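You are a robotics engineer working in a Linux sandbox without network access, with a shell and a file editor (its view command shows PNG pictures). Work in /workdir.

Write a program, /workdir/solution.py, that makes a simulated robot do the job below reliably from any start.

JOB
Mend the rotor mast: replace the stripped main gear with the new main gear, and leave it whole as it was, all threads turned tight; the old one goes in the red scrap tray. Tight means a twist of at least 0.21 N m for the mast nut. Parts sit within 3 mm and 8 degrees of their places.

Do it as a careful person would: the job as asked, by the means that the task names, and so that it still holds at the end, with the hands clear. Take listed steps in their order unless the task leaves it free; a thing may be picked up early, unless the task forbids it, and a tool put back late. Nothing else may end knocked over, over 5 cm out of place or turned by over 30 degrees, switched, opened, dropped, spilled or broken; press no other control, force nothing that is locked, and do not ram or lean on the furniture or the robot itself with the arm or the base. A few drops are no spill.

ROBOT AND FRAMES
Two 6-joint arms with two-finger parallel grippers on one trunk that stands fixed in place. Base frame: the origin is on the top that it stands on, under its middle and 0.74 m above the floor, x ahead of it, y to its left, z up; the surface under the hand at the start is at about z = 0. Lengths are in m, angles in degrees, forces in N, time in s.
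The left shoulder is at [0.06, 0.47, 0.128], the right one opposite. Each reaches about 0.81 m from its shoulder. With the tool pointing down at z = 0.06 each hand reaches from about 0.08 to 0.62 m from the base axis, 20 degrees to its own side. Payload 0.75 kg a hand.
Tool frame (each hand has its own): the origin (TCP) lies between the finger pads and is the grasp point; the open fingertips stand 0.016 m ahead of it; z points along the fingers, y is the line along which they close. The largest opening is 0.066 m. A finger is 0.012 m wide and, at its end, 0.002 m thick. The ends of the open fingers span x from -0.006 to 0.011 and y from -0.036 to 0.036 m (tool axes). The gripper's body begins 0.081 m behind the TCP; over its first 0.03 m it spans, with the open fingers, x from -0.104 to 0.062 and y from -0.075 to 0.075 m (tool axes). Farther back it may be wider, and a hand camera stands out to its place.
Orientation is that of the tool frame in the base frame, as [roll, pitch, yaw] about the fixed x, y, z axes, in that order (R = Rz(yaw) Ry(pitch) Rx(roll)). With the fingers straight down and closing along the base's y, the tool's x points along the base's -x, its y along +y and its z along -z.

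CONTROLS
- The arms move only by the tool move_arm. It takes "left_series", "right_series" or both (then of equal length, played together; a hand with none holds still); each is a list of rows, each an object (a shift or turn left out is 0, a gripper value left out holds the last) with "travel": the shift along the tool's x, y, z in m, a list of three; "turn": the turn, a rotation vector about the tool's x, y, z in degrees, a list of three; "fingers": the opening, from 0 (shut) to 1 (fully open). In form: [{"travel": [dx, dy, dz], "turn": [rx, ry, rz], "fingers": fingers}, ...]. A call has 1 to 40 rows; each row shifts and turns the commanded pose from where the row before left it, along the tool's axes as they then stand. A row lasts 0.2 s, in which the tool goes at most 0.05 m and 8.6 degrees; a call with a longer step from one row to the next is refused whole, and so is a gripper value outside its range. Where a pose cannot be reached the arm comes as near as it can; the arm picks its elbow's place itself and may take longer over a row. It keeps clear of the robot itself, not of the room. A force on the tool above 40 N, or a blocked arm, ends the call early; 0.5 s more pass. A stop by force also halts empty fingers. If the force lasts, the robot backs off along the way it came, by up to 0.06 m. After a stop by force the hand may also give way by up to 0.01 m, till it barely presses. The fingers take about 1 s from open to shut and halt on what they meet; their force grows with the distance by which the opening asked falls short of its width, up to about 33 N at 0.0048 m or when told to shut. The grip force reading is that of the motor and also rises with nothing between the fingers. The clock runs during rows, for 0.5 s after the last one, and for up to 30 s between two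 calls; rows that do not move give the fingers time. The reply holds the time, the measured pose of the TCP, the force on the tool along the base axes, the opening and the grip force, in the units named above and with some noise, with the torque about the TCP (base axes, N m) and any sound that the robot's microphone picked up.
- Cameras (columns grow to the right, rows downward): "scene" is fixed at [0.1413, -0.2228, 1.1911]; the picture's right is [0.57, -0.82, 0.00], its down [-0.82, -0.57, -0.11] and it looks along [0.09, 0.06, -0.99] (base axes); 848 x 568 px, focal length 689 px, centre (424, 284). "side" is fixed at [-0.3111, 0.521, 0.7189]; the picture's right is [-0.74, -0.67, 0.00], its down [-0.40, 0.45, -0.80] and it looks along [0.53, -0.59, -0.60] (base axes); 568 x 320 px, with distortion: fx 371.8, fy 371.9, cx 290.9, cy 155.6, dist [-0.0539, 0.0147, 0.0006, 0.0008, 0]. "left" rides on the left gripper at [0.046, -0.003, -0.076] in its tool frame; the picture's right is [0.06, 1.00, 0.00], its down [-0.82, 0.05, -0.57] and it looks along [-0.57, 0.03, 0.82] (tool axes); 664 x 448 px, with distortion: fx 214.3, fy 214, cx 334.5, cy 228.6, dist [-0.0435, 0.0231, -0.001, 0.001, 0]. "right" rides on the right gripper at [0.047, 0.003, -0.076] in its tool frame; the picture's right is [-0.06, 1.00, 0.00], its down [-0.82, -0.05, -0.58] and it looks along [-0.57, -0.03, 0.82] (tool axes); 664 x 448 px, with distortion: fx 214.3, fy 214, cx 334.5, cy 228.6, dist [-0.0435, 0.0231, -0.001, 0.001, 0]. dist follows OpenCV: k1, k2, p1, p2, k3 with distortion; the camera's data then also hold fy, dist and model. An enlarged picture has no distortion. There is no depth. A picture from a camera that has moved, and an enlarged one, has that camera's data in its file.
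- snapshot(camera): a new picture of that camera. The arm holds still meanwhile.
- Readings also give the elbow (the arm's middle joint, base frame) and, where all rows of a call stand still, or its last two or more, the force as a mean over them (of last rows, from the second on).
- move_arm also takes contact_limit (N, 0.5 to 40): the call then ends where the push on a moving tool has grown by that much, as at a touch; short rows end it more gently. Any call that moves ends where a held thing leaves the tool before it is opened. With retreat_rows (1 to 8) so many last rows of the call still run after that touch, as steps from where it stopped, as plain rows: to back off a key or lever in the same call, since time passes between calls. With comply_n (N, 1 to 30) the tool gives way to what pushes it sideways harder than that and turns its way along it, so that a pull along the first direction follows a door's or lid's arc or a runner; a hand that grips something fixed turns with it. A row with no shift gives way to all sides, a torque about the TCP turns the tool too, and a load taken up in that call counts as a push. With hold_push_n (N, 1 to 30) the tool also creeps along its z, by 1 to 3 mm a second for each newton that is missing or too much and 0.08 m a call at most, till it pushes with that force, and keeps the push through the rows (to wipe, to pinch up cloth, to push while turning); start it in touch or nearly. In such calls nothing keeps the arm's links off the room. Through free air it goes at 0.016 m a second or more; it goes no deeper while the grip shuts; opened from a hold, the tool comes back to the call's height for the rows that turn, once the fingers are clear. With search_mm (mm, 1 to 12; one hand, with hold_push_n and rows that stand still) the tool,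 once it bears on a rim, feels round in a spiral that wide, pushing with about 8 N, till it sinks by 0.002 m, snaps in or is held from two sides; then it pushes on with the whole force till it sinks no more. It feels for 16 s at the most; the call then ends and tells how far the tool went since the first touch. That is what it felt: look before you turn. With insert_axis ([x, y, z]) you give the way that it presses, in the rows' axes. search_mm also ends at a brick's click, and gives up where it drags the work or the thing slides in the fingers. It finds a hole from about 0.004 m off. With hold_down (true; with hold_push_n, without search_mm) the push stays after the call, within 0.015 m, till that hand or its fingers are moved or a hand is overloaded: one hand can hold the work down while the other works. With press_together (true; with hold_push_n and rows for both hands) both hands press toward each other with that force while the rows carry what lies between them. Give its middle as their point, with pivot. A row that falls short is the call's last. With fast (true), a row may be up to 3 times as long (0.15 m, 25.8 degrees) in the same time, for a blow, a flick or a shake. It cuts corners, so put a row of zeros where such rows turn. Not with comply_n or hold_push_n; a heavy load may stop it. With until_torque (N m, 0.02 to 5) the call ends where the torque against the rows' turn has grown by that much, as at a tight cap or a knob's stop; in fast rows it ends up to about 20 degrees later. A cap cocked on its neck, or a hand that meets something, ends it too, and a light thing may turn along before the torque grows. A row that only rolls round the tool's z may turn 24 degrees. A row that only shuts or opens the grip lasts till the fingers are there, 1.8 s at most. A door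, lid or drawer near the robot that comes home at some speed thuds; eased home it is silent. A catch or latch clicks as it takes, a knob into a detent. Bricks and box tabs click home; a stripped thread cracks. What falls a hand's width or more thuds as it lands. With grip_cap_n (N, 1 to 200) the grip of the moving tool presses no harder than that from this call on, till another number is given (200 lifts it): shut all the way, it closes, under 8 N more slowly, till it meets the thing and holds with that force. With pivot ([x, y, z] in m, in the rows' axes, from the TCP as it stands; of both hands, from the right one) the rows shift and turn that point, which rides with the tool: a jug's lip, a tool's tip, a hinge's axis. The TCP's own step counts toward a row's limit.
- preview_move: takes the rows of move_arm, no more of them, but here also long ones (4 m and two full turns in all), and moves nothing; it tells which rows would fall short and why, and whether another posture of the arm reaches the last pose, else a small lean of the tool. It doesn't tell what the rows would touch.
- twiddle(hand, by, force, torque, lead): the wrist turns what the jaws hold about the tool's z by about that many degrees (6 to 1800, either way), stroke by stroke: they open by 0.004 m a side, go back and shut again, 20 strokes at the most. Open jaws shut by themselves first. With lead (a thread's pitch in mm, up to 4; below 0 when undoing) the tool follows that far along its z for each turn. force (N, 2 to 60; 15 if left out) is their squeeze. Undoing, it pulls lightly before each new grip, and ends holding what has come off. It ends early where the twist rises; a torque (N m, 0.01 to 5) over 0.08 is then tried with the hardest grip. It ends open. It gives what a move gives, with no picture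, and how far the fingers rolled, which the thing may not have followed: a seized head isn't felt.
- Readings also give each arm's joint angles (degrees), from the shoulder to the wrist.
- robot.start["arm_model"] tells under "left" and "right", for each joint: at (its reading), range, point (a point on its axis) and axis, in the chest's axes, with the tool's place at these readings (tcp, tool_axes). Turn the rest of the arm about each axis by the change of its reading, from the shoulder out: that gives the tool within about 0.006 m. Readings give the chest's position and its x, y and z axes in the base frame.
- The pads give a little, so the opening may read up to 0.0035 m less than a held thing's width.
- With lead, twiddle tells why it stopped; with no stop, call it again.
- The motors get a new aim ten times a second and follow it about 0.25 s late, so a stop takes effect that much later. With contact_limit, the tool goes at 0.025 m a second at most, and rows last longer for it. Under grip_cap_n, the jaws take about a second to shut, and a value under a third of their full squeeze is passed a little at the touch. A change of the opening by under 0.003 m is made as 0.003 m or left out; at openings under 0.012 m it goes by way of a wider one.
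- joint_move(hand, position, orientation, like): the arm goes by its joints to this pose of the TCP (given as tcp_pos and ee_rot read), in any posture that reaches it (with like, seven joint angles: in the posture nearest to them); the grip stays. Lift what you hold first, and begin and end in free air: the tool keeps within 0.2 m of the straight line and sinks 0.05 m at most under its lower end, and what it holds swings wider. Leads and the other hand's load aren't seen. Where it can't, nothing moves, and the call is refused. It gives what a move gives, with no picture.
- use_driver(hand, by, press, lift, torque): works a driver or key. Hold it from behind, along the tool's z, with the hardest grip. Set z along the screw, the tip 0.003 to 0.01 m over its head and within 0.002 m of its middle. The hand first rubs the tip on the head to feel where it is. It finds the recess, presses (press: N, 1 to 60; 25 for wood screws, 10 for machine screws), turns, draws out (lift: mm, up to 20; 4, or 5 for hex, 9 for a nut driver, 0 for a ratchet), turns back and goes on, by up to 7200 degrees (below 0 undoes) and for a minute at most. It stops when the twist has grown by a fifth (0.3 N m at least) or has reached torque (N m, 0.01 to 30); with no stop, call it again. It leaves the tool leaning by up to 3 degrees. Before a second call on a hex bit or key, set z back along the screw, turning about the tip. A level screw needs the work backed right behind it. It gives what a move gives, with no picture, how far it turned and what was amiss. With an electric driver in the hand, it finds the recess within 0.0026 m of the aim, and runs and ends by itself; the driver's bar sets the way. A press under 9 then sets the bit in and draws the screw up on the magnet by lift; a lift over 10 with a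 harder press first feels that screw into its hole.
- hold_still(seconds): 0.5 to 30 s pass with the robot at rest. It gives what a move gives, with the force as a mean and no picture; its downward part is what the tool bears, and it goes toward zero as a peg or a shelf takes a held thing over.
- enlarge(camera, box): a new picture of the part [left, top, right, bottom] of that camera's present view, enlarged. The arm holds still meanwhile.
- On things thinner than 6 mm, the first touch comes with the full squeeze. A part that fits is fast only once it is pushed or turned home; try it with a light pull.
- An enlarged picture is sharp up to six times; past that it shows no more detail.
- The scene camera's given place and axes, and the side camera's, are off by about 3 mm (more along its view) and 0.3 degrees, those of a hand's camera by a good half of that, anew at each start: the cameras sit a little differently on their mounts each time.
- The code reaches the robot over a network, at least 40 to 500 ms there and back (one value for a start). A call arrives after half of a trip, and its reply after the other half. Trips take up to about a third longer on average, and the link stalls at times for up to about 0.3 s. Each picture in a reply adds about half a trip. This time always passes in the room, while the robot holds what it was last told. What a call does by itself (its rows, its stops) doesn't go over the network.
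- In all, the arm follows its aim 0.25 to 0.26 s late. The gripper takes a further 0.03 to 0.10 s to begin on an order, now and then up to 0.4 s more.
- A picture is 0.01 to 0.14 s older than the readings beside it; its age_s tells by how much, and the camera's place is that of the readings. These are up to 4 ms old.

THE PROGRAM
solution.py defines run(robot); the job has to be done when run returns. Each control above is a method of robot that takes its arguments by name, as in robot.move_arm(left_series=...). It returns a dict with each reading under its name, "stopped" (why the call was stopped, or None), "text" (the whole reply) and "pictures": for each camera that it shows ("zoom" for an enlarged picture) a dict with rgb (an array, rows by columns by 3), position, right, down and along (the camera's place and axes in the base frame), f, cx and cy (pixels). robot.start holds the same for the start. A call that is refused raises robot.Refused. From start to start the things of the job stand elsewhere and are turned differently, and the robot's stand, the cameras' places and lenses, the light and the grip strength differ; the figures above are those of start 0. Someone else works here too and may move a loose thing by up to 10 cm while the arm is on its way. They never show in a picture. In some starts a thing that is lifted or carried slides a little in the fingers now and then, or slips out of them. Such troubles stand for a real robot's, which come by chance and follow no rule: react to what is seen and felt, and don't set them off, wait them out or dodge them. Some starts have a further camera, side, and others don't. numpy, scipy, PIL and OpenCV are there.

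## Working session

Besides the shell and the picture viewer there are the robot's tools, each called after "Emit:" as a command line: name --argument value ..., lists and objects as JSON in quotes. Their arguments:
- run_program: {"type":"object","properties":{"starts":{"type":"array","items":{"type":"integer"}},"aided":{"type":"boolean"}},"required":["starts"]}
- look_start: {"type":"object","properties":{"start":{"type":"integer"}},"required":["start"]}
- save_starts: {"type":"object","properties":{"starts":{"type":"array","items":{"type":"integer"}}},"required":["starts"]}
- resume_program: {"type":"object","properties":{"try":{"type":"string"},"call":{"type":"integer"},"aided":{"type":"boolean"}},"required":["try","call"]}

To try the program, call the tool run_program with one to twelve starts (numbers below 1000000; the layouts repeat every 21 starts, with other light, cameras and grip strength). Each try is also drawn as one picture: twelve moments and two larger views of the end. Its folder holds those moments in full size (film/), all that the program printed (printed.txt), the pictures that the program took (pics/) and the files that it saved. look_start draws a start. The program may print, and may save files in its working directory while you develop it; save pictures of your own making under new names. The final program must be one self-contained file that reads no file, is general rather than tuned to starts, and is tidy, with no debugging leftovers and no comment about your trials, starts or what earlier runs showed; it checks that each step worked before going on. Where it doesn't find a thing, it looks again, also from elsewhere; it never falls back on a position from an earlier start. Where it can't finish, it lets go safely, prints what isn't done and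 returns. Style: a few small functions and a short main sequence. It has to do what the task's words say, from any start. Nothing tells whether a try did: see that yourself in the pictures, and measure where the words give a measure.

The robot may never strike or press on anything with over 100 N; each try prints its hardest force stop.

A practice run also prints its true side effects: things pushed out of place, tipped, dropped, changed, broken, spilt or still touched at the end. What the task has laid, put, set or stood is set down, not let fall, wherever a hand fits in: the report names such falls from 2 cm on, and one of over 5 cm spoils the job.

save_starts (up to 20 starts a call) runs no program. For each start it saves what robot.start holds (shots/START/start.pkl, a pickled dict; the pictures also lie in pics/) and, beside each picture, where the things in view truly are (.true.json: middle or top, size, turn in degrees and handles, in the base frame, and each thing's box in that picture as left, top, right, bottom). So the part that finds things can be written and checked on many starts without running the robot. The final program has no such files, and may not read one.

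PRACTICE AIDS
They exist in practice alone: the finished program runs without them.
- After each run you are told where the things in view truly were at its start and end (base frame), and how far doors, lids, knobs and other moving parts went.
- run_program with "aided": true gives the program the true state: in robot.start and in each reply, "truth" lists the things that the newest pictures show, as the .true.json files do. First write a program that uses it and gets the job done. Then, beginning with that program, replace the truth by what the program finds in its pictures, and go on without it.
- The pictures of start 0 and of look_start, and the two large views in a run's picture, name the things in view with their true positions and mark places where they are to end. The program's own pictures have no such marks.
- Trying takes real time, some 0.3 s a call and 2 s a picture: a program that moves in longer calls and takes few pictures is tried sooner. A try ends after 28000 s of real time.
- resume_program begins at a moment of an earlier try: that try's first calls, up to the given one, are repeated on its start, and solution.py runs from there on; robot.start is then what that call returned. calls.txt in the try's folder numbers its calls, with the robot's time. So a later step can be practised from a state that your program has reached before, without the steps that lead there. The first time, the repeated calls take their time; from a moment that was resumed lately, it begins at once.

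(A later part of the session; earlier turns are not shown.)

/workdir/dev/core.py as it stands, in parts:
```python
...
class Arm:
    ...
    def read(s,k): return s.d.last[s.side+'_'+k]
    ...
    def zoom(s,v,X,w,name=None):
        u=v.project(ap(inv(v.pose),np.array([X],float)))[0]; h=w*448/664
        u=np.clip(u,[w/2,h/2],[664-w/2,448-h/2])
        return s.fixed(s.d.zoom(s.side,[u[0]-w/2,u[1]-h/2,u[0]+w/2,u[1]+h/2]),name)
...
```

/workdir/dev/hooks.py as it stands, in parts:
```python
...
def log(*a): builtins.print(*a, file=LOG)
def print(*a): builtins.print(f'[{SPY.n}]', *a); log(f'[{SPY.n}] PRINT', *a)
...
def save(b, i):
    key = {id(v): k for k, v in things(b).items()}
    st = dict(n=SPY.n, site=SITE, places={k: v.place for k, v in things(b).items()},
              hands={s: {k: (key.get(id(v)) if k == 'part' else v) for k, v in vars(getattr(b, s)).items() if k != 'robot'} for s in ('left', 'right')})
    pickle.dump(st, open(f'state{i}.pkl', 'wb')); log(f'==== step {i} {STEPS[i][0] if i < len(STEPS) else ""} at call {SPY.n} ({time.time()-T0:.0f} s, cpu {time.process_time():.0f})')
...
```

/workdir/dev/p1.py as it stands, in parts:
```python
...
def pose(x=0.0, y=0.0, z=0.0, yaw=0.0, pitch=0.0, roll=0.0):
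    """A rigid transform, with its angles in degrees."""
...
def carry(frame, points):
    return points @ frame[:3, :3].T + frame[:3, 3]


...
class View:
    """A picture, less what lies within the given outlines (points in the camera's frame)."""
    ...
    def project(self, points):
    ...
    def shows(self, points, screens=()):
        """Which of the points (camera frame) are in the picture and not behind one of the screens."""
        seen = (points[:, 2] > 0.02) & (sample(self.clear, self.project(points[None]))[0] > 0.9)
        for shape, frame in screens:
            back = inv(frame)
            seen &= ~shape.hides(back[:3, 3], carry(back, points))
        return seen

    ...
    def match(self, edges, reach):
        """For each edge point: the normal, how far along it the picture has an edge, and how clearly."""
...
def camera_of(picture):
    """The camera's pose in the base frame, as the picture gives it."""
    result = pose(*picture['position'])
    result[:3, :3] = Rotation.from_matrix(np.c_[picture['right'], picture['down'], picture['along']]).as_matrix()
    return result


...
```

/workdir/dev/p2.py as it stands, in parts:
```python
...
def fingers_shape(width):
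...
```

View /tmp/a.png

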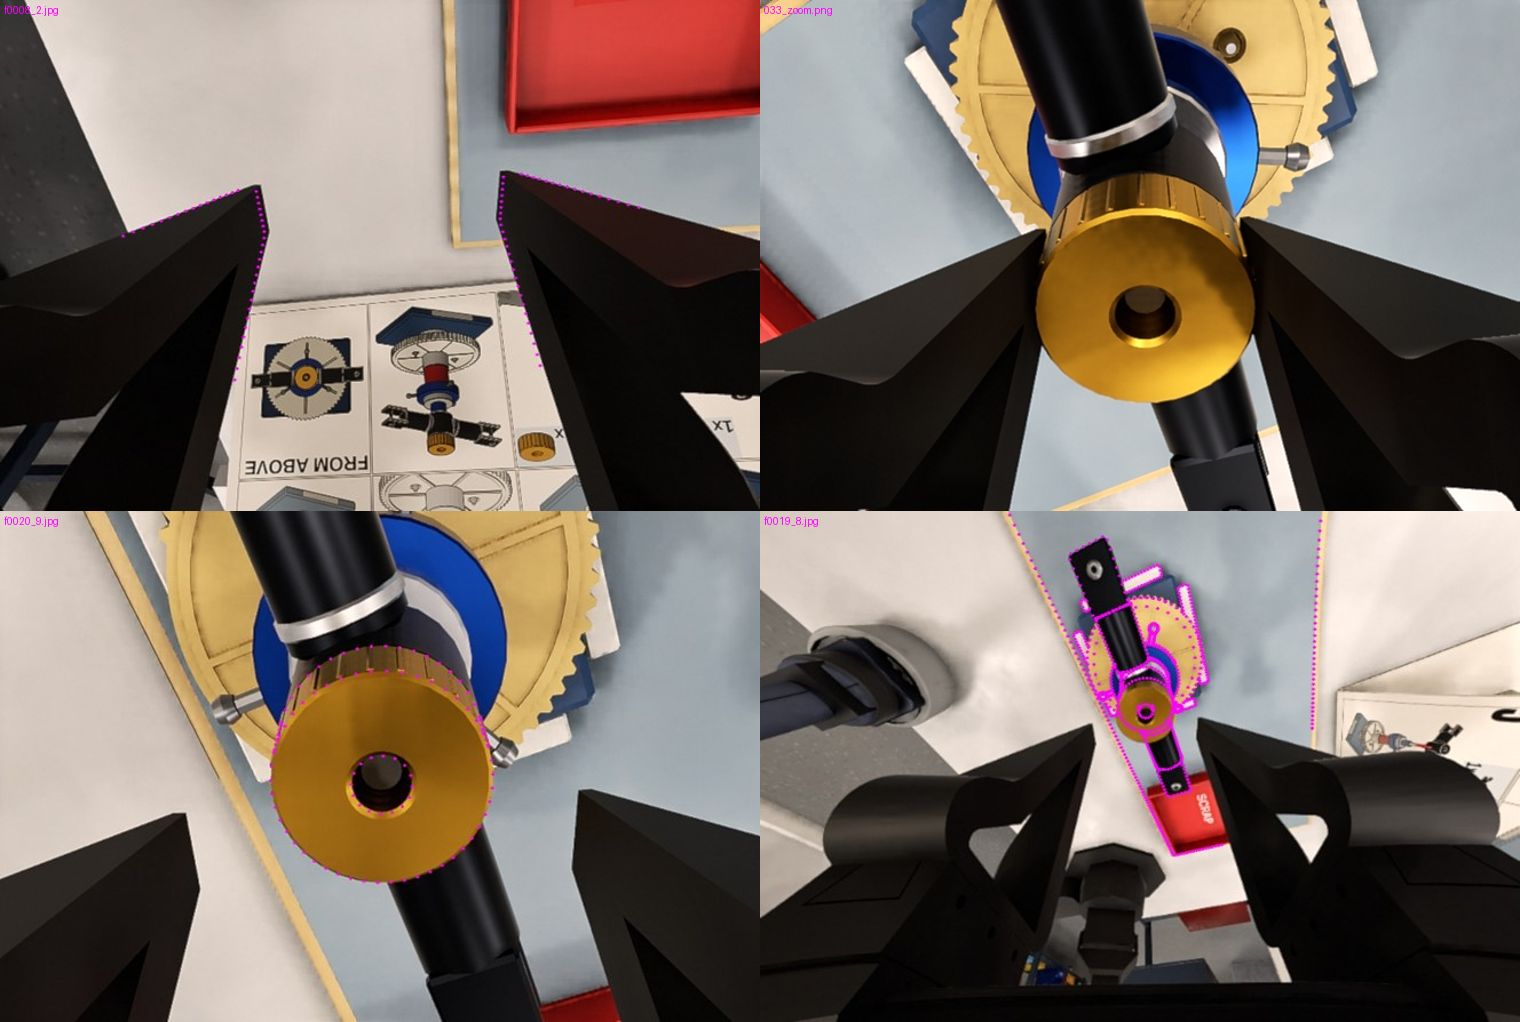

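```bash
cd /workdir/dev; cat > cal1.py <<'E'
import sys, json, glob, pickle
exec(open('/workdir/dev/p1.py').read()); exec(open('/workdir/dev/p2.py').read())
from PIL import Image
np.set_printoptions(precision=2, suppress=True, linewidth=200)
def load(f):
    d = json.load(open(f[:-4] + '.json')); d['rgb'] = np.array(Image.open(f).convert('RGB')); return d
if __name__ == '__main__':
    d = '/workdir/runs/039_start310/pics/'
    print(json.load(open(d + '008_right.json'))); print(json.load(open(d + '009_zoom.json')))
    ims = []
    for r in ('039_start310', '023_start14', '030_start100', '030_start111'):
        f = sorted(glob.glob(f'/workdir/runs/{r}/pics/*zoom.png'))[1]
        im = Image.open(f).convert('RGB'); print(f, im.size)
        a = np.array(im).astype(float); a = (255 * (a / 255) ** 0.5).astype(np.uint8)
        ims.append(Image.fromarray(a).crop((120, 110, 560, 400)).resize((880, 580), Image.LANCZOS))
    M = Image.new('RGB', (1760, 1160))
    for i, im in enumerate(ims): M.paste(im, (i % 2 * 880, i // 2 * 580))
    M.save('/tmp/a.png')
E
python cal1.py
```

```text
{'position': [0.2324, -0.4499, 0.3551], 'right': [0.0643, 0.9979, 0.0101], 'down': [0.8183, -0.0585, 0.5719], 'along': [0.5713, -0.0284, -0.8203], 'f': 214.3, 'cx': 334.5, 'cy': 228.6, 'fy': 214.0, 'dist': [-0.0435, 0.0231, -0.001, 0.001, 0], 'model': 'radial', 'age_s': 0.112}
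{'position': [0.2324, -0.4498, 0.3551], 'right': [0.0643, 0.9979, 0.0101], 'down': [0.8183, -0.0585, 0.5719], 'along': [0.5713, -0.0284, -0.8203], 'f': 485.7, 'cx': 328.1, 'cy': 257.9, 'age_s': 0.118}
/workdir/runs/039_start310/pics/009_zoom.png (664, 447)
/workdir/runs/023_start14/pics/010_zoom.png (664, 447)
/workdir/runs/030_start100/pics/009_zoom.png (664, 447)
/workdir/runs/030_start111/pics/009_zoom.png (664, 447)
```

View /tmp/a.png

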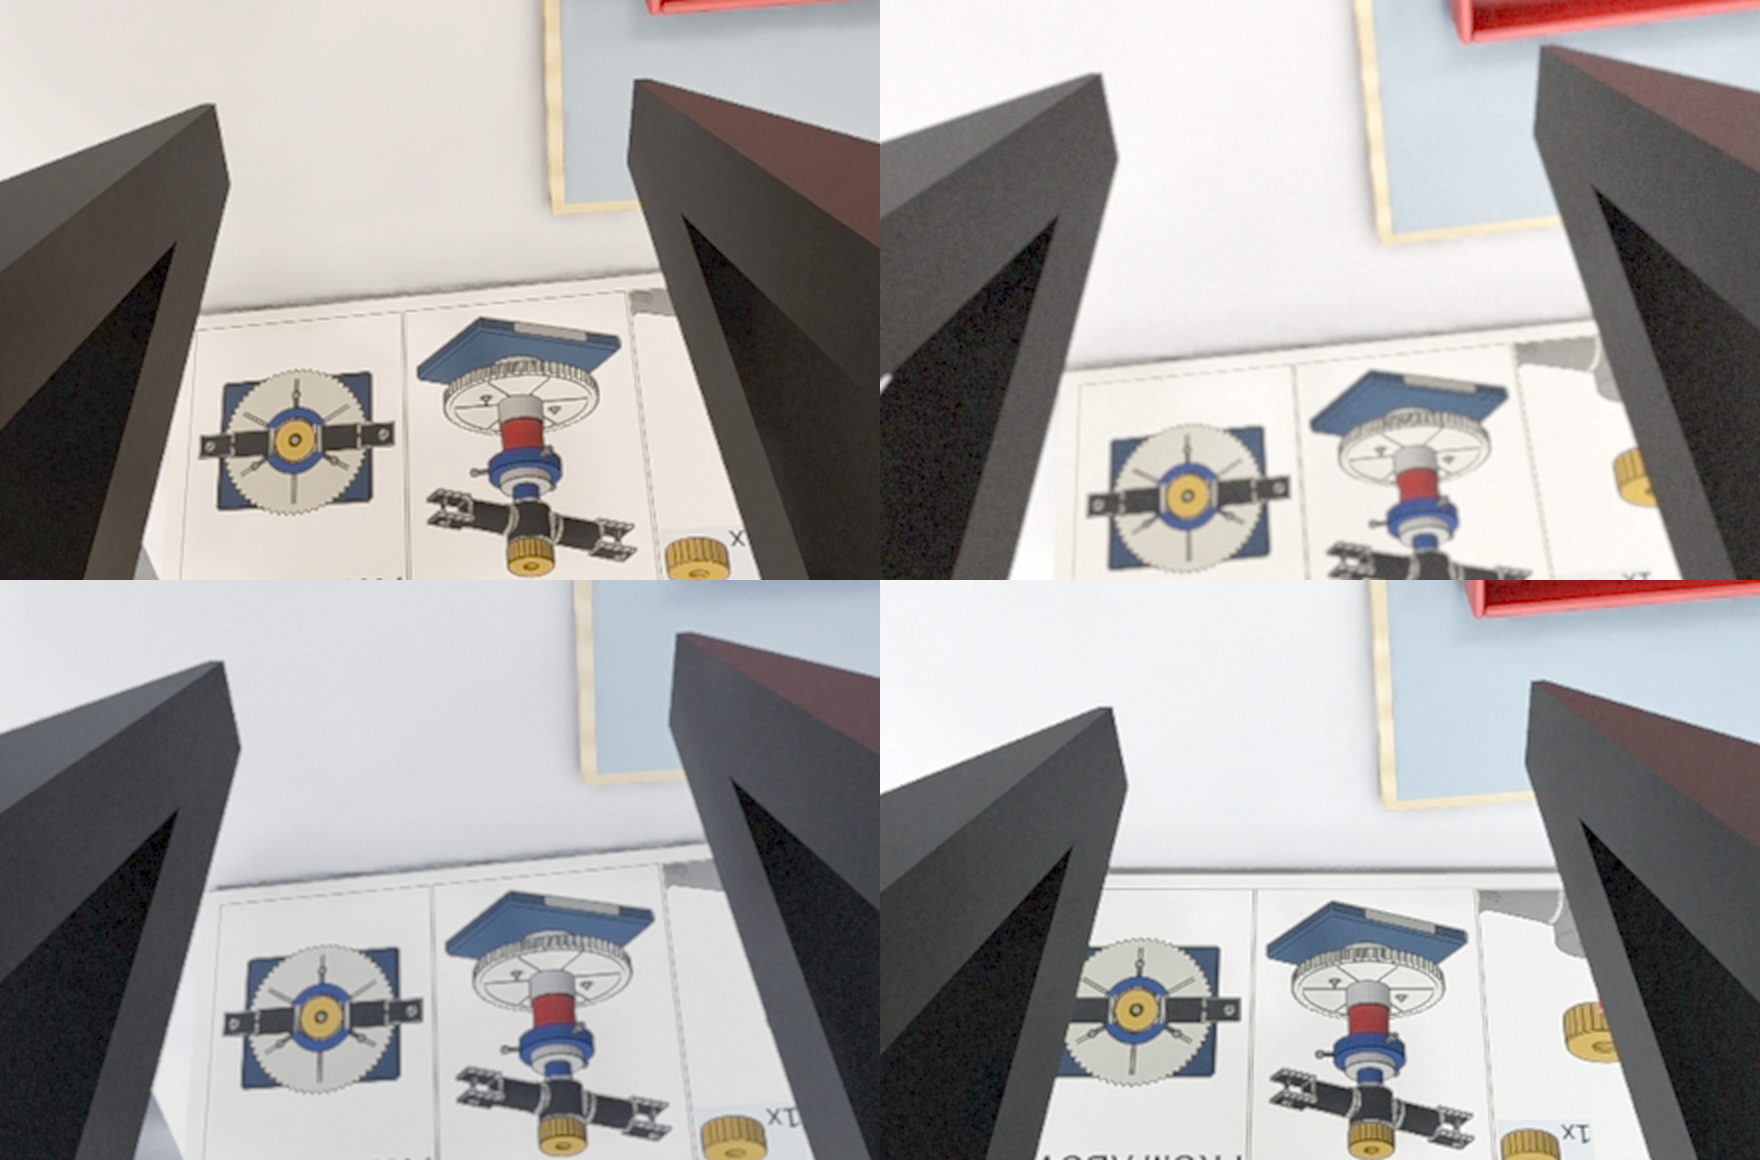

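```bash
cd /workdir/dev; cat > cal2.py <<'E'
from cal1 import *
import re, os
out = {}
for d in sorted(glob.glob('/workdir/runs/0[23][0-9]_start*')):
    n = int(d.split('/')[-1][:3]); s = int(d.split('start')[1])
    if n not in (22, 23, 28, 30, 31, 38): continue
    zs = sorted(glob.glob(d + '/pics/*zoom.png'))[:2]
    for side, z in zip(('left', 'right'), zs):
        k = int(z.split('/')[-1][:3]); w = f'{d}/pics/{k-1:03d}_{side}.png'
        if not os.path.exists(w): print('no', w); continue
        out[s, side] = (load(w), load(z))
pickle.dump(out, open('/tmp/cal.pkl', 'wb')); print(len(out))
E
python cal2.py; ls /workdir/shots | head -30; grep -n "def calibrate" -A12 p3.py | head -3; python - <<'E'
import pickle,numpy as np
s=pickle.load(open('/workdir/runs/039_start310/start.pk','rb'))
print({k:v for k,v in s.items() if k.startswith('right_')})
p=s['pictures']['right']; print({k:v for k,v in p.items() if k!='rgb'})
E
```

```text
no /workdir/runs/022_start10/pics/009_right.png
no /workdir/runs/023_start14/pics/009_right.png
no /workdir/runs/030_start108/pics/004_left.png
141
0
1
10
11
12
13
14
15
16
17
18
19
2
3
4
5
6
7
8
9
179:    def calibrate(self):
180-        """Learn from the sight of the fingers where the camera sits."""
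181-        self.fingers(0.045)
{'right_tcp_pos': [0.283, -0.2127, 0.3114], 'right_ee_rot': [-179.7, -0.4, -179.9], 'right_wrist_force': [-0.6, 0.0, 0.9], 'right_moment': [0.01, 0.02, -0.03], 'right_width': 0.066, 'right_finger_force': 0.1, 'right_joint angles': [49.0, -1.1, 0.0, 75.2, 0.1, 106.4, 49.0], 'right_elbow': [0.0951, -0.4291, 0.4291]}
{'position': array([ 0.2374, -0.2108,  0.3876]), 'right': array([ 0.0592,  0.9982, -0.0056]), 'down': array([ 0.822 , -0.0456,  0.5677]), 'along': array([ 0.5664, -0.0383, -0.8232]), 'f': 214.3, 'cx': 334.5, 'cy': 228.6, 'fy': 214.0, 'dist': array([-0.0435,  0.0231, -0.001 ,  0.001 ,  0.    ]), 'model': 'radial', 'age_s': 0.125}
```

```bash
cd /workdir/dev; cat > cal3.py <<'E'
from cal1 import *
import re, os
from scipy.optimize import least_squares
rows = []
for d in sorted(glob.glob('/workdir/runs/0[23][0-9]_start*')):
    n = int(d.split('/')[-1][:3]); s = int(d.split('start')[1])
    if n not in (22, 23, 30, 32, 39) or not os.path.exists(d + '/start.pk'): continue
    st = pickle.load(open(d + '/start.pk', 'rb'))
    cal = re.findall(r'calibrate s(\S+) \[(.*?)\] \[.*?\] eye \[(.*?)\]', open(d + '/log.txt').read())
    zs = sorted(glob.glob(d + '/pics/*zoom.png'))[:2]
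    for side, z, c in zip(('left', 'right'), zs, cal):
        felt = pose(*st[side + '_tcp_pos'], *st[side + '_ee_rot'][::-1])
        eye = inv(felt) @ camera_of(st['pictures'][side])
        given = eye.copy()
        eye[:3, 3] = np.array(c[2].split(), float) / 1000
        v = View(load(z)); pts = []
        for mark in fingers_shape(0.045).marks:
            e = carry(inv(eye), mark)
            normal, off, cl = v.match(e, 8)
            px = v.project(e[:, 0]) + normal * off[:, None]
            ok = (cl > 0.9) & v.shows(e[:, 0])
            pts.append((px, ok, off))
        rows.append(dict(s=s, side=side, given=given, eye=eye, lens={k: x for k, x in v.lens.items() if k != 'rgb'}, pts=pts, z=z, st=st['pictures'][side], w0=st[side + '_width']))
        if side == 'right':
            print(s, c[0], 'given', given[:3, 3] * 1000, Rotation.from_matrix(given[:3, :3]).as_euler('xyz', degrees=True), 'eye', eye[:3, 3] * 1000,
                  'f', v.lens['f'], ' '.join(f'({o[ok][0]:.1f},{o[ok][-1]:.1f})' if ok.any() else '-' for _, ok, o in pts))
pickle.dump(rows, open('/tmp/cal3.pkl', 'wb'))
E
python cal3.py
```

```text
0 0.77 given [ 48.25   3.24 -75.81] [-35.18  -0.03  93.43] eye [ 46.1   2.4 -74.1] f 490.7 (-0.7,-0.7) (0.2,-1.1) (-1.0,-0.4) (-0.4,-0.2) (0.6,-5.9) (0.6,-0.4)
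10 0.70 given [ 45.96   1.79 -76.01] [-35.15   0.14  93.5 ] eye [ 44.5   2.  -74.4] f 485.9 (0.1,-0.1) (-0.5,3.3) (-1.3,-1.2) (-0.8,-0.7) (0.8,0.6) (0.2,-0.5)
11 0.77 given [ 47.56   1.35 -75.95] [-35.07  -0.05  93.53] eye [ 46.9   2.7 -75.4] f 490.9 (0.1,0.2) (-0.3,1.7) (-0.5,0.7) (-0.0,0.2) (-0.1,-6.4) (-0.2,-1.5)
15 0.74 given [ 45.6    4.01 -75.71] [-35.19  -0.01  93.41] eye [ 46.6   3.2 -75.2] f 483.1 (-0.1,-0.1) (-0.5,1.0) (-1.2,-0.1) (-0.9,-0.6) (0.9,2.2) (-0.1,-2.4)
17 0.75 given [ 46.06   4.45 -76.03] [-35.12  -0.03  93.51] eye [ 45.2   3.1 -73.3] f 485.5 (0.7,0.7) (-1.0,2.5) (-1.0,-0.3) (-0.2,0.2) (0.1,-6.5) (0.4,-1.0)
19 0.72 given [ 48.33   2.94 -75.79] [-35.17  -0.04  93.43] eye [ 46.1   3.5 -74.2] f 493.4 (0.8,0.7) (-0.8,2.3) (-0.7,-0.5) (-1.3,-1.2) (0.7,-6.5) (-0.4,-1.9)
2 0.80 given [ 45.23   2.15 -75.9 ] [-35.09  -0.02  93.43] eye [ 48.1   3.7 -78.7] f 483.1 (0.2,0.3) (-0.6,-0.2) (-1.1,-0.0) (-0.9,-0.8) (1.0,-1.1) (0.6,-1.1)
3 0.75 given [ 46.69   1.15 -75.87] [-35.01   0.1   93.45] eye [ 46.    3.1 -76.6] f 485.9 (0.4,0.5) (-0.3,-2.8) (-0.5,0.4) (-0.1,0.4) (-0.1,-2.1) (-0.0,-1.0)
5 0.65 given [ 47.39   1.48 -75.86] [-35.18  -0.03  93.42] eye [ 47.6   1.8 -72.3] f 490.9 (-0.2,-0.2) (0.0,5.0) (-1.3,1.4) (-0.5,-0.1) (0.3,-5.8) (0.8,-1.6)
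6 0.79 given [ 47.73   1.99 -75.78] [-35.17  -0.04  93.44] eye [ 45.6   2.  -74.7] f 488.2 (-0.0,0.0) (-0.2,1.7) (-0.7,0.7) (-0.7,-0.4) (1.0,-4.9) (0.8,-0.2)
8 0.78 given [ 45.27   1.77 -76.02] [-35.19  -0.05  93.4 ] eye [ 47.    2.9 -74.9] f 480.7 (0.0,0.2) (-0.5,3.0) (-1.3,-0.3) (-0.6,-0.2) (0.7,-6.1) (0.7,-0.8)
9 0.71 given [ 48.32   3.59 -75.78] [-35.01  -0.03  93.58] eye [ 46.5   1.3 -76.9] f 490.7 (-1.0,-1.0) (1.0,5.0) (0.3,0.5) (-3.9,-3.5) (3.0,-1.2) (-0.3,-1.0)
12 0.72 given [ 46.23   1.55 -75.89] [-35.1    0.09  93.59] eye [ 49.1   2.9 -75.8] f 488.4 (1.0,1.1) (-1.0,3.7) (-0.9,1.3) (0.3,0.7) (-0.1,-6.6) (0.6,-1.3)
13 0.79 given [ 47.12   3.85 -75.9 ] [-35.1   -0.04  93.44] eye [ 44.7   2.7 -73.3] f 488.2 (-0.2,-0.4) (0.2,0.7) (-0.1,0.2) (-1.0,-0.5) (0.7,-0.9) (-0.3,-1.0)
14 0.72 given [ 46.12   4.05 -75.31] [-35.07  -0.01  93.45] eye [ 45.1   2.3 -76.6] f 483.1 (1.6,1.7) (-1.0,2.6) (-0.5,-0.3) (-3.3,-3.4) (2.6,-2.6) (0.1,-0.1)
16 0.72 given [ 44.52   3.12 -75.81] [-35.13   0.    93.45] eye [ 45.8   0.2 -75.2] f 483.1 (0.2,0.3) (-0.3,4.6) (-0.5,0.6) (-1.3,-0.9) (0.6,3.3) (-0.8,-2.0)
18 0.71 given [ 48.32   2.92 -75.68] [-35.17   0.04  93.41] eye [ 47.1   1.8 -74. ] f 490.7 (-0.2,-0.4) (-0.3,4.2) (-1.4,-0.5) (-0.6,-0.2) (0.7,-5.5) (0.4,-1.0)
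22 0.76 given [ 48.22   3.02 -75.69] [-35.08   0.08  93.3 ] eye [ 45.9   2.4 -75.9] f 493.4 (0.4,0.1) (-0.5,3.6) (-0.6,-0.2) (-1.6,-1.7) (1.3,-4.7) (-0.4,-1.4)
24 0.76 given [ 44.9    2.84 -75.99] [-35.07   0.04  93.29] eye [ 46.4   2.1 -76.5] f 480.7 (0.7,0.8) (-0.7,0.7) (-0.7,0.0) (-1.3,-1.0) (0.7,3.9) (-0.5,-1.8)
25 0.66 given [ 47.33   4.34 -75.81] [-35.12  -0.07  93.38] eye [ 46.2   1.3 -74.2] f 487.9 (0.7,0.7) (-1.1,3.4) (-1.8,-0.7) (-0.5,-0.4) (0.3,-6.0) (0.3,-2.0)
28 0.81 given [ 45.09   3.85 -75.59] [-35.13  -0.06  93.51] eye [ 47.2   3.  -77.3] f 482.8 (-0.4,-0.3) (-0.0,1.0) (-0.9,-0.2) (-1.6,-1.1) (1.7,-4.5) (1.0,0.4)
31 0.73 given [ 44.72   2.39 -75.6 ] [-35.08   0.04  93.43] eye [ 46.6   3.7 -76.5] f 483.2 (0.6,0.7) (-0.3,3.0) (-0.0,0.6) (-2.3,-2.1) (1.9,-4.7) (0.2,-1.1)
36 0.79 given [ 45.09   2.62 -75.89] [-35.03  -0.04  93.49] eye [ 46.9   1.1 -77.6] f 483.1 (0.1,0.1) (-0.5,4.3) (-0.9,0.3) (-0.8,-0.1) (0.8,-2.2) (0.3,-0.8)
50 0.80 given [ 47.59   4.35 -75.78] [-35.08   0.08  93.43] eye [ 44.2   2.5 -73.2] f 490.7 (0.9,0.9) (-1.0,2.8) (-0.3,-0.1) (0.2,0.2) (-0.2,-5.9) (-0.7,-0.9)
100 0.73 given [ 46.52   4.58 -75.7 ] [-35.07   0.04  93.48] eye [ 46.    2.4 -75.6] f 487.9 (0.7,0.8) (-0.6,3.5) (-0.4,0.6) (-0.3,-0.1) (0.1,-5.8) (-0.2,-1.2)
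101 0.75 given [ 45.23   1.88 -75.7 ] [-35.18  -0.    93.45] eye [ 49.4   1.5 -74.4] f 483.1 (-0.5,-0.4) (0.1,-1.2) (-1.1,1.1) (-1.0,-0.5) (1.2,-0.3) (1.1,-1.0)
102 0.75 given [ 45.43   4.17 -75.62] [-35.13  -0.03  93.56] eye [ 48.7   1.1 -75.1] f 483.1 (0.2,0.3) (-0.8,-3.6) (-2.0,-0.0) (-0.4,0.0) (0.7,-5.1) (1.3,-0.5)
103 0.71 given [ 45.83   1.17 -75.39] [-35.19   0.01  93.53] eye [ 49.6   1.5 -76. ] f 485.7 (-0.3,-0.2) (0.0,-2.8) (-1.3,1.3) (-0.7,-0.4) (1.0,-0.9) (1.5,-0.4)
104 0.76 given [ 45.19   2.08 -75.78] [-35.14   0.08  93.43] eye [ 47.4   3.3 -75.6] f 483.2 (0.5,0.5) (-0.5,3.4) (-0.7,0.4) (-0.8,-0.5) (0.5,0.8) (0.2,-1.1)
105 0.79 given [ 47.01   4.37 -75.8 ] [-35.09   0.08  93.46] eye [ 48.8   2.5 -78.7] f 490.5 (1.4,1.6) (-1.2,0.1) (-0.5,1.3) (-0.6,-0.3) (0.4,-5.4) (0.1,-1.1)
106 0.74 given [ 46.63   1.15 -75.79] [-35.11   0.13  93.39] eye [ 47.8   4.5 -74.1] f 488.4 (0.6,0.8) (-0.5,0.1) (-0.7,0.5) (-1.0,-0.6) (0.7,-6.6) (0.6,-1.4)
107 0.70 given [ 47.63   2.07 -75.89] [-34.98  -0.01  93.32] eye [ 47.9   3.8 -75.8] f 488.2 (0.8,0.7) (-0.6,2.6) (-0.7,-0.1) (-3.4,-3.4) (2.5,-4.4) (-0.1,-1.9)
108 0.75 given [ 47.29   4.32 -75.99] [-34.96  -0.02  93.47] eye [ 47.    3.  -75.1] f 490.7 (-0.8,-1.0) (0.5,-4.1) (-0.3,0.1) (-1.8,-1.5) (1.6,0.8) (0.2,-0.7)
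109 0.72 given [ 45.93   1.7  -76.19] [-35.18  -0.02  93.41] eye [ 44.    2.  -74.4] f 484.8 (-0.5,-0.6) (0.5,4.0) (-0.5,-0.7) (-1.3,-1.0) (1.0,-4.8) (0.2,0.0)
110 0.76 given [ 48.19   3.09 -75.67] [-35.07  -0.05  93.46] eye [ 46.5   0.9 -77.5] f 493.5 (0.1,0.0) (-0.1,3.7) (-0.6,0.1) (-1.5,-1.2) (1.1,-3.8) (0.2,-0.1)
111 0.69 given [ 45.32   3.86 -75.91] [-35.08   0.07  93.49] eye [ 50.7   2.4 -78.2] f 480.4 (0.6,0.7) (-0.5,-1.1) (-1.0,1.1) (-3.3,-2.9) (2.7,1.6) (1.4,-0.8)
201 0.76 given [ 45.89   4.45 -76.09] [-35.08   0.05  93.46] eye [ 45.2   3.5 -73.7] f 485.3 (0.3,0.4) (-0.2,3.1) (-0.2,0.4) (-0.9,-0.3) (0.6,-6.0) (-0.2,-1.1)
204 0.80 given [ 47.69   2.12 -75.77] [-34.99  -0.11  93.49] eye [ 46.2   3.8 -77.2] f 490.9 (0.2,0.3) (-0.1,2.2) (-0.4,-0.0) (-1.0,-0.6) (0.5,-1.1) (-0.3,-1.0)
208 0.71 given [ 46.     0.97 -75.77] [-35.1   -0.02  93.41] eye [ 45.1   1.3 -73.9] f 485.7 (0.1,0.2) (-0.1,4.3) (-0.7,0.3) (-1.3,-1.0) (0.8,-4.6) (-0.3,-1.3)
209 0.72 given [ 46.89   4.05 -75.99] [-35.06   0.01  93.38] eye [ 46.2   1.2 -78.2] f 487.9 (-0.1,-0.1) (0.4,5.1) (0.3,1.2) (-2.6,-2.5) (2.1,-3.4) (-0.5,-1.2)
310 0.64 given [ 46.13   1.58 -75.89] [-34.97   0.    93.5 ] eye [ 49.2   1.8 -78.3] f 485.7 (3.6,4.2) (-2.4,2.2) (0.3,1.9) (-4.1,-4.1) (3.0,-2.1) (-0.1,-1.0)
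```

```bash
cd /workdir/dev; cat > cal4.py <<'E'
from cal1 import *
from scipy.optimize import least_squares
import matplotlib; matplotlib.use('Agg'); import matplotlib.pyplot as plt
rows = pickle.load(open('/tmp/cal3.pkl', 'rb'))
fig, ax = plt.subplots(4, 3, figsize=(18, 13))
for r in rows:
    for k, (px, ok, off) in enumerate(r['pts']):
        a = ax[(r['side'] == 'right') * 2 + k // 3, k % 3]
        a.plot(np.arange(len(ok))[ok], off[ok], lw=0.6); a.set_title(f"{r['side']} cam, finger {k//3}, line {k%3}")
plt.tight_layout(); plt.savefig('/tmp/a.png', dpi=80)
E
python cal4.py 2>&1 | tail -3
```

```text
    import matplotlib; matplotlib.use('Agg'); import matplotlib.pyplot as plt
    ^^^^^^^^^^^^^^^^^
ModuleNotFoundError: No module named 'matplotlib'
```

View /tmp/a.png

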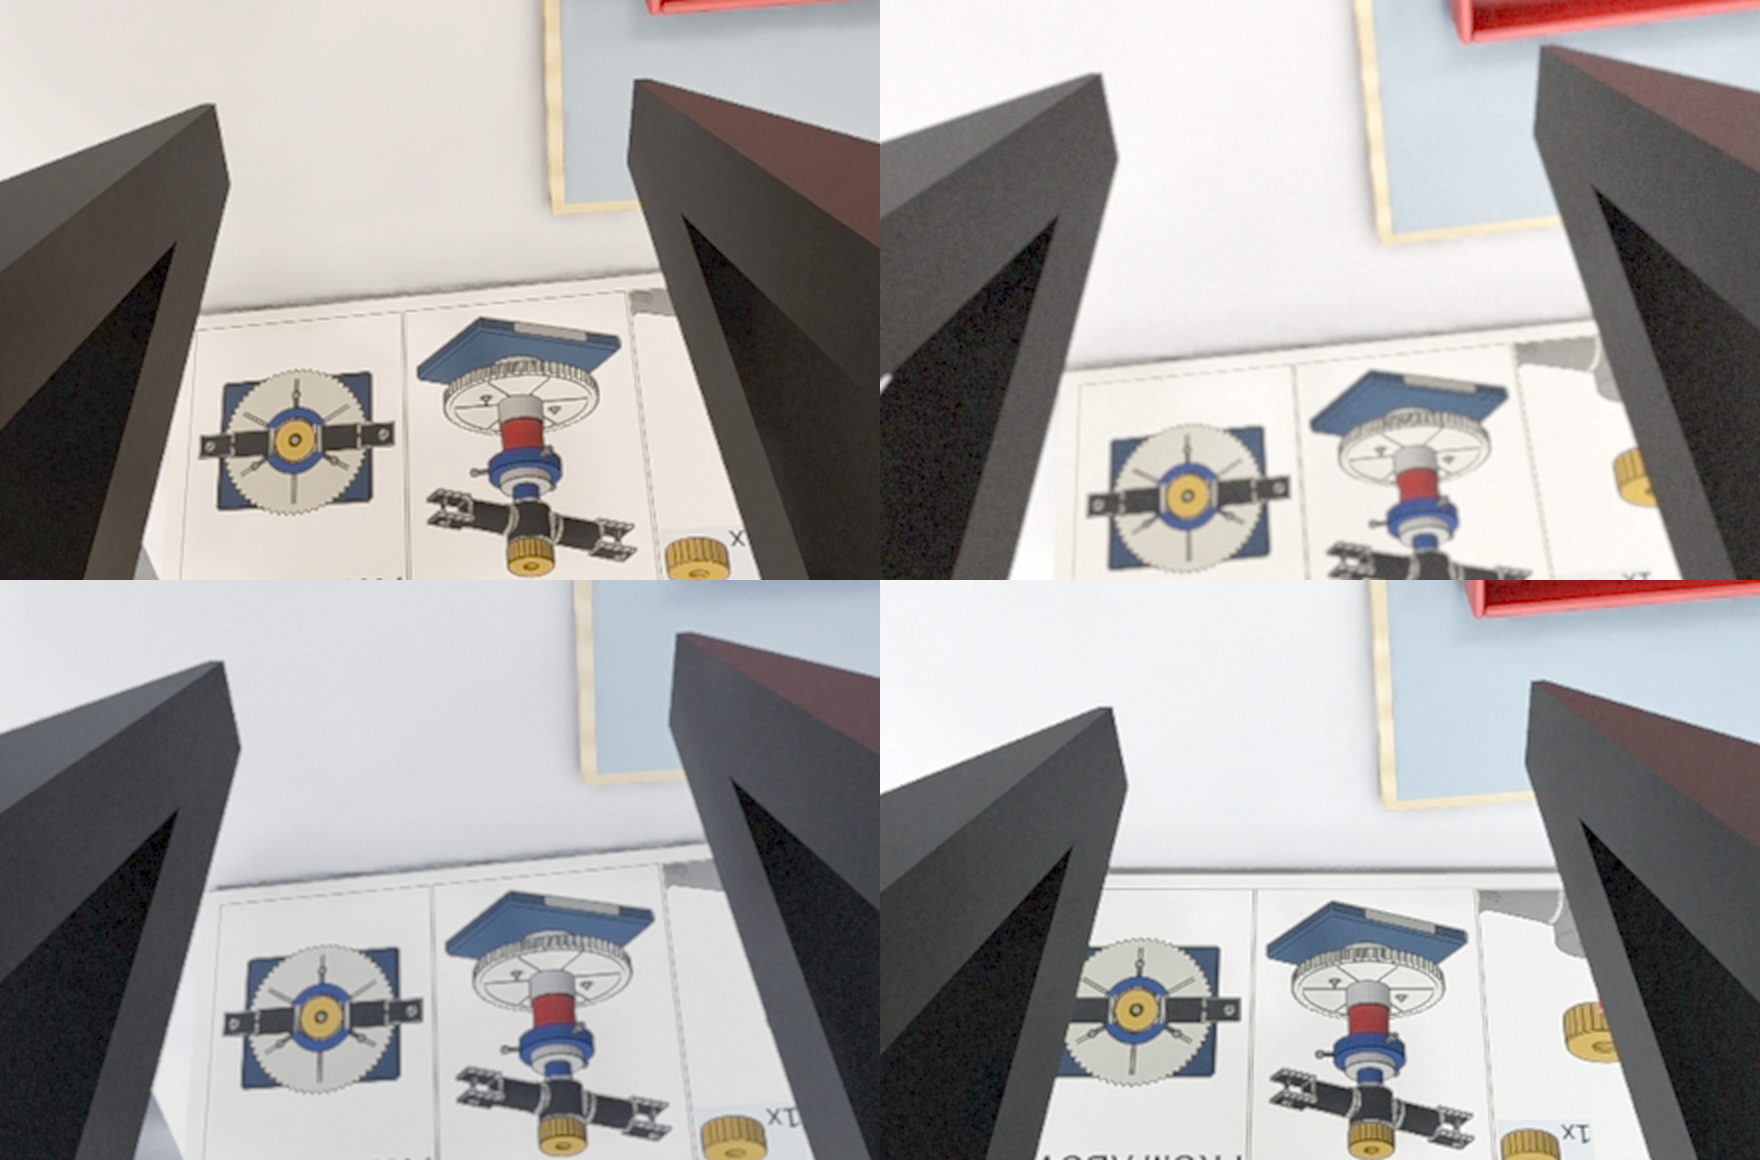

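```bash
cd /workdir/dev; cat > cal4.py <<'E'
from cal1 import *
np.set_printoptions(precision=1)
rows = pickle.load(open('/tmp/cal3.pkl', 'rb'))
for side in ('left', 'right'):
    for k in range(6):
        M = np.array([np.where(r['pts'][k][1], r['pts'][k][2], np.nan) for r in rows if r['side'] == side])
        print(side, k, 'med', np.nanmedian(M, 0)); print('        mad', 1.5 * np.nanmedian(abs(M - np.nanmedian(M, 0)), 0))
r = [r for r in rows if r['s'] == 310 and r['side'] == 'right'][0]
for px, ok, off in r['pts']: print(off)
E
python cal4.py 2>&1 | grep -v Warn
```

```text
left 0 med [1.  1.1 1.1 1.  0.9 0.8 0.9 0.7]
        mad [1.5 1.5 1.6 1.5 1.5 1.5 1.6 1.5]
left 1 med [-0.9 -0.6 -0.3  0.   0.2  0.5  0.9  1.3  1.7  2.   2.3  2.5  3.1  3.4  3.9  4.7  5.1]
        mad [1.1 1.  1.  0.9 1.  1.1 0.9 0.9 0.9 1.  1.  1.2 1.1 1.  1.6 1.3 1.4]
left 2 med [-0.2 -0.2 -0.1 -0.1  0.   0.   0.1  0.1  0.2  0.3  0.4  0.5  0.6  0.6  0.7  0.8]
        mad [0.5 0.5 0.5 0.5 0.6 0.5 0.6 0.6 0.6 0.7 0.8 0.7 1.  0.8 1.  0.9]
left 3 med [-0.6 -0.6 -0.6 -0.6 -0.6 -0.6 -0.6 -0.6]
        mad [0.5 0.6 0.6 0.7 0.6 0.6 0.6 0.7]
left 4 med [ 0.5  0.3  0.1 -0.1 -0.3 -0.5 -0.8 -1.  -1.2 -1.5 -1.8 -2.  -2.3 -2.6 -2.9 -3.2 -3.5]
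        mad [0.5 0.5 0.5 0.6 0.5 0.5 0.5 0.5 0.6 0.7 0.7 0.7 0.7 0.7 0.8 0.8 0.8]
left 5 med [0.6 0.5 0.5 0.5 0.4 0.4 0.4 0.3 0.2 0.3 0.2 0.2 0.1 0.1 0.  0. ]
        mad [0.4 0.4 0.4 0.4 0.4 0.5 0.5 0.5 0.5 0.5 0.5 0.5 0.5 0.6 0.6 0.6]
right 0 med [0.2 0.2 0.2 0.2 0.2 0.2 0.2 0.3]
        mad [0.6 0.7 0.7 0.7 0.7 0.8 0.7 0.7]
right 1 med [-0.5 -0.2 -0.   0.2  0.4  0.6  0.8  1.1  1.4  1.5  1.7  2.   2.4  2.5  2.7  2.4  2.5]
        mad [0.5 0.4 0.5 0.5 0.6 0.6 0.5 0.6 0.6 0.6 0.7 0.9 0.9 1.2 0.9 2.6 2.3]
right 2 med [-0.7 -0.6 -0.6 -0.5 -0.5 -0.4 -0.4 -0.3 -0.2 -0.2 -0.1 -0.  -0.1  0.1  0.1  0.1]
        mad [0.4 0.5 0.5 0.5 0.3 0.3 0.4 0.4 0.3 0.5 0.6 0.6 0.7 0.6 0.6 0.6]
right 3 med [-0.9 -0.8 -0.8 -0.8 -0.7 -0.7 -0.6 -0.6]
        mad [0.7 0.7 0.6 0.9 0.7 0.7 0.8 0.7]
right 4 med [ 0.7  0.5  0.1 -0.2 -0.5 -0.9 -1.3 -1.6 -2.  -2.3 -2.6 -3.  -3.1 -3.4 -3.7 -4.1 -4.5]
        mad [0.5 0.5 0.5 0.5 0.7 0.6 0.6 0.6 0.7 0.8 0.8 0.8 1.4 1.8 1.7 1.8 3. ]
right 5 med [ 0.2  0.1  0.  -0.  -0.1 -0.1 -0.2 -0.3 -0.4 -0.5 -0.6 -0.7 -0.7 -0.9 -0.9 -1. ]
        mad [0.7 0.6 0.6 0.6 0.6 0.6 0.5 0.5 0.5 0.5 0.5 0.4 0.4 0.5 0.5 0.5]
[3.6 4.  4.1 4.1 4.1 4.2 4.2 4.2]
[-2.4 -2.1 -1.9 -1.7 -1.4 -1.3 -0.9 -0.7 -0.5 -0.1  0.4  0.6  0.9  1.2  1.6  1.9  2.2]
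[0.3 0.4 0.4 0.5 0.6 0.6 0.7 0.8 0.9 1.  1.1 1.2 1.4 1.5 1.5 1.9]
[-4.1 -4.2 -4.3 -4.2 -4.  -4.3 -4.  -4.1]
[ 3.   2.7  2.5  2.1  1.8  1.6  1.4  1.2  0.8  0.6  0.2 -0.2 -0.7 -1.  -1.2 -1.7 -2.1]
[-0.1 -0.1 -0.2 -0.2 -0.3 -0.3 -0.3 -0.5 -0.5 -0.6 -0.6 -0.7 -0.7 -0.8 -0.9 -1. ]
```

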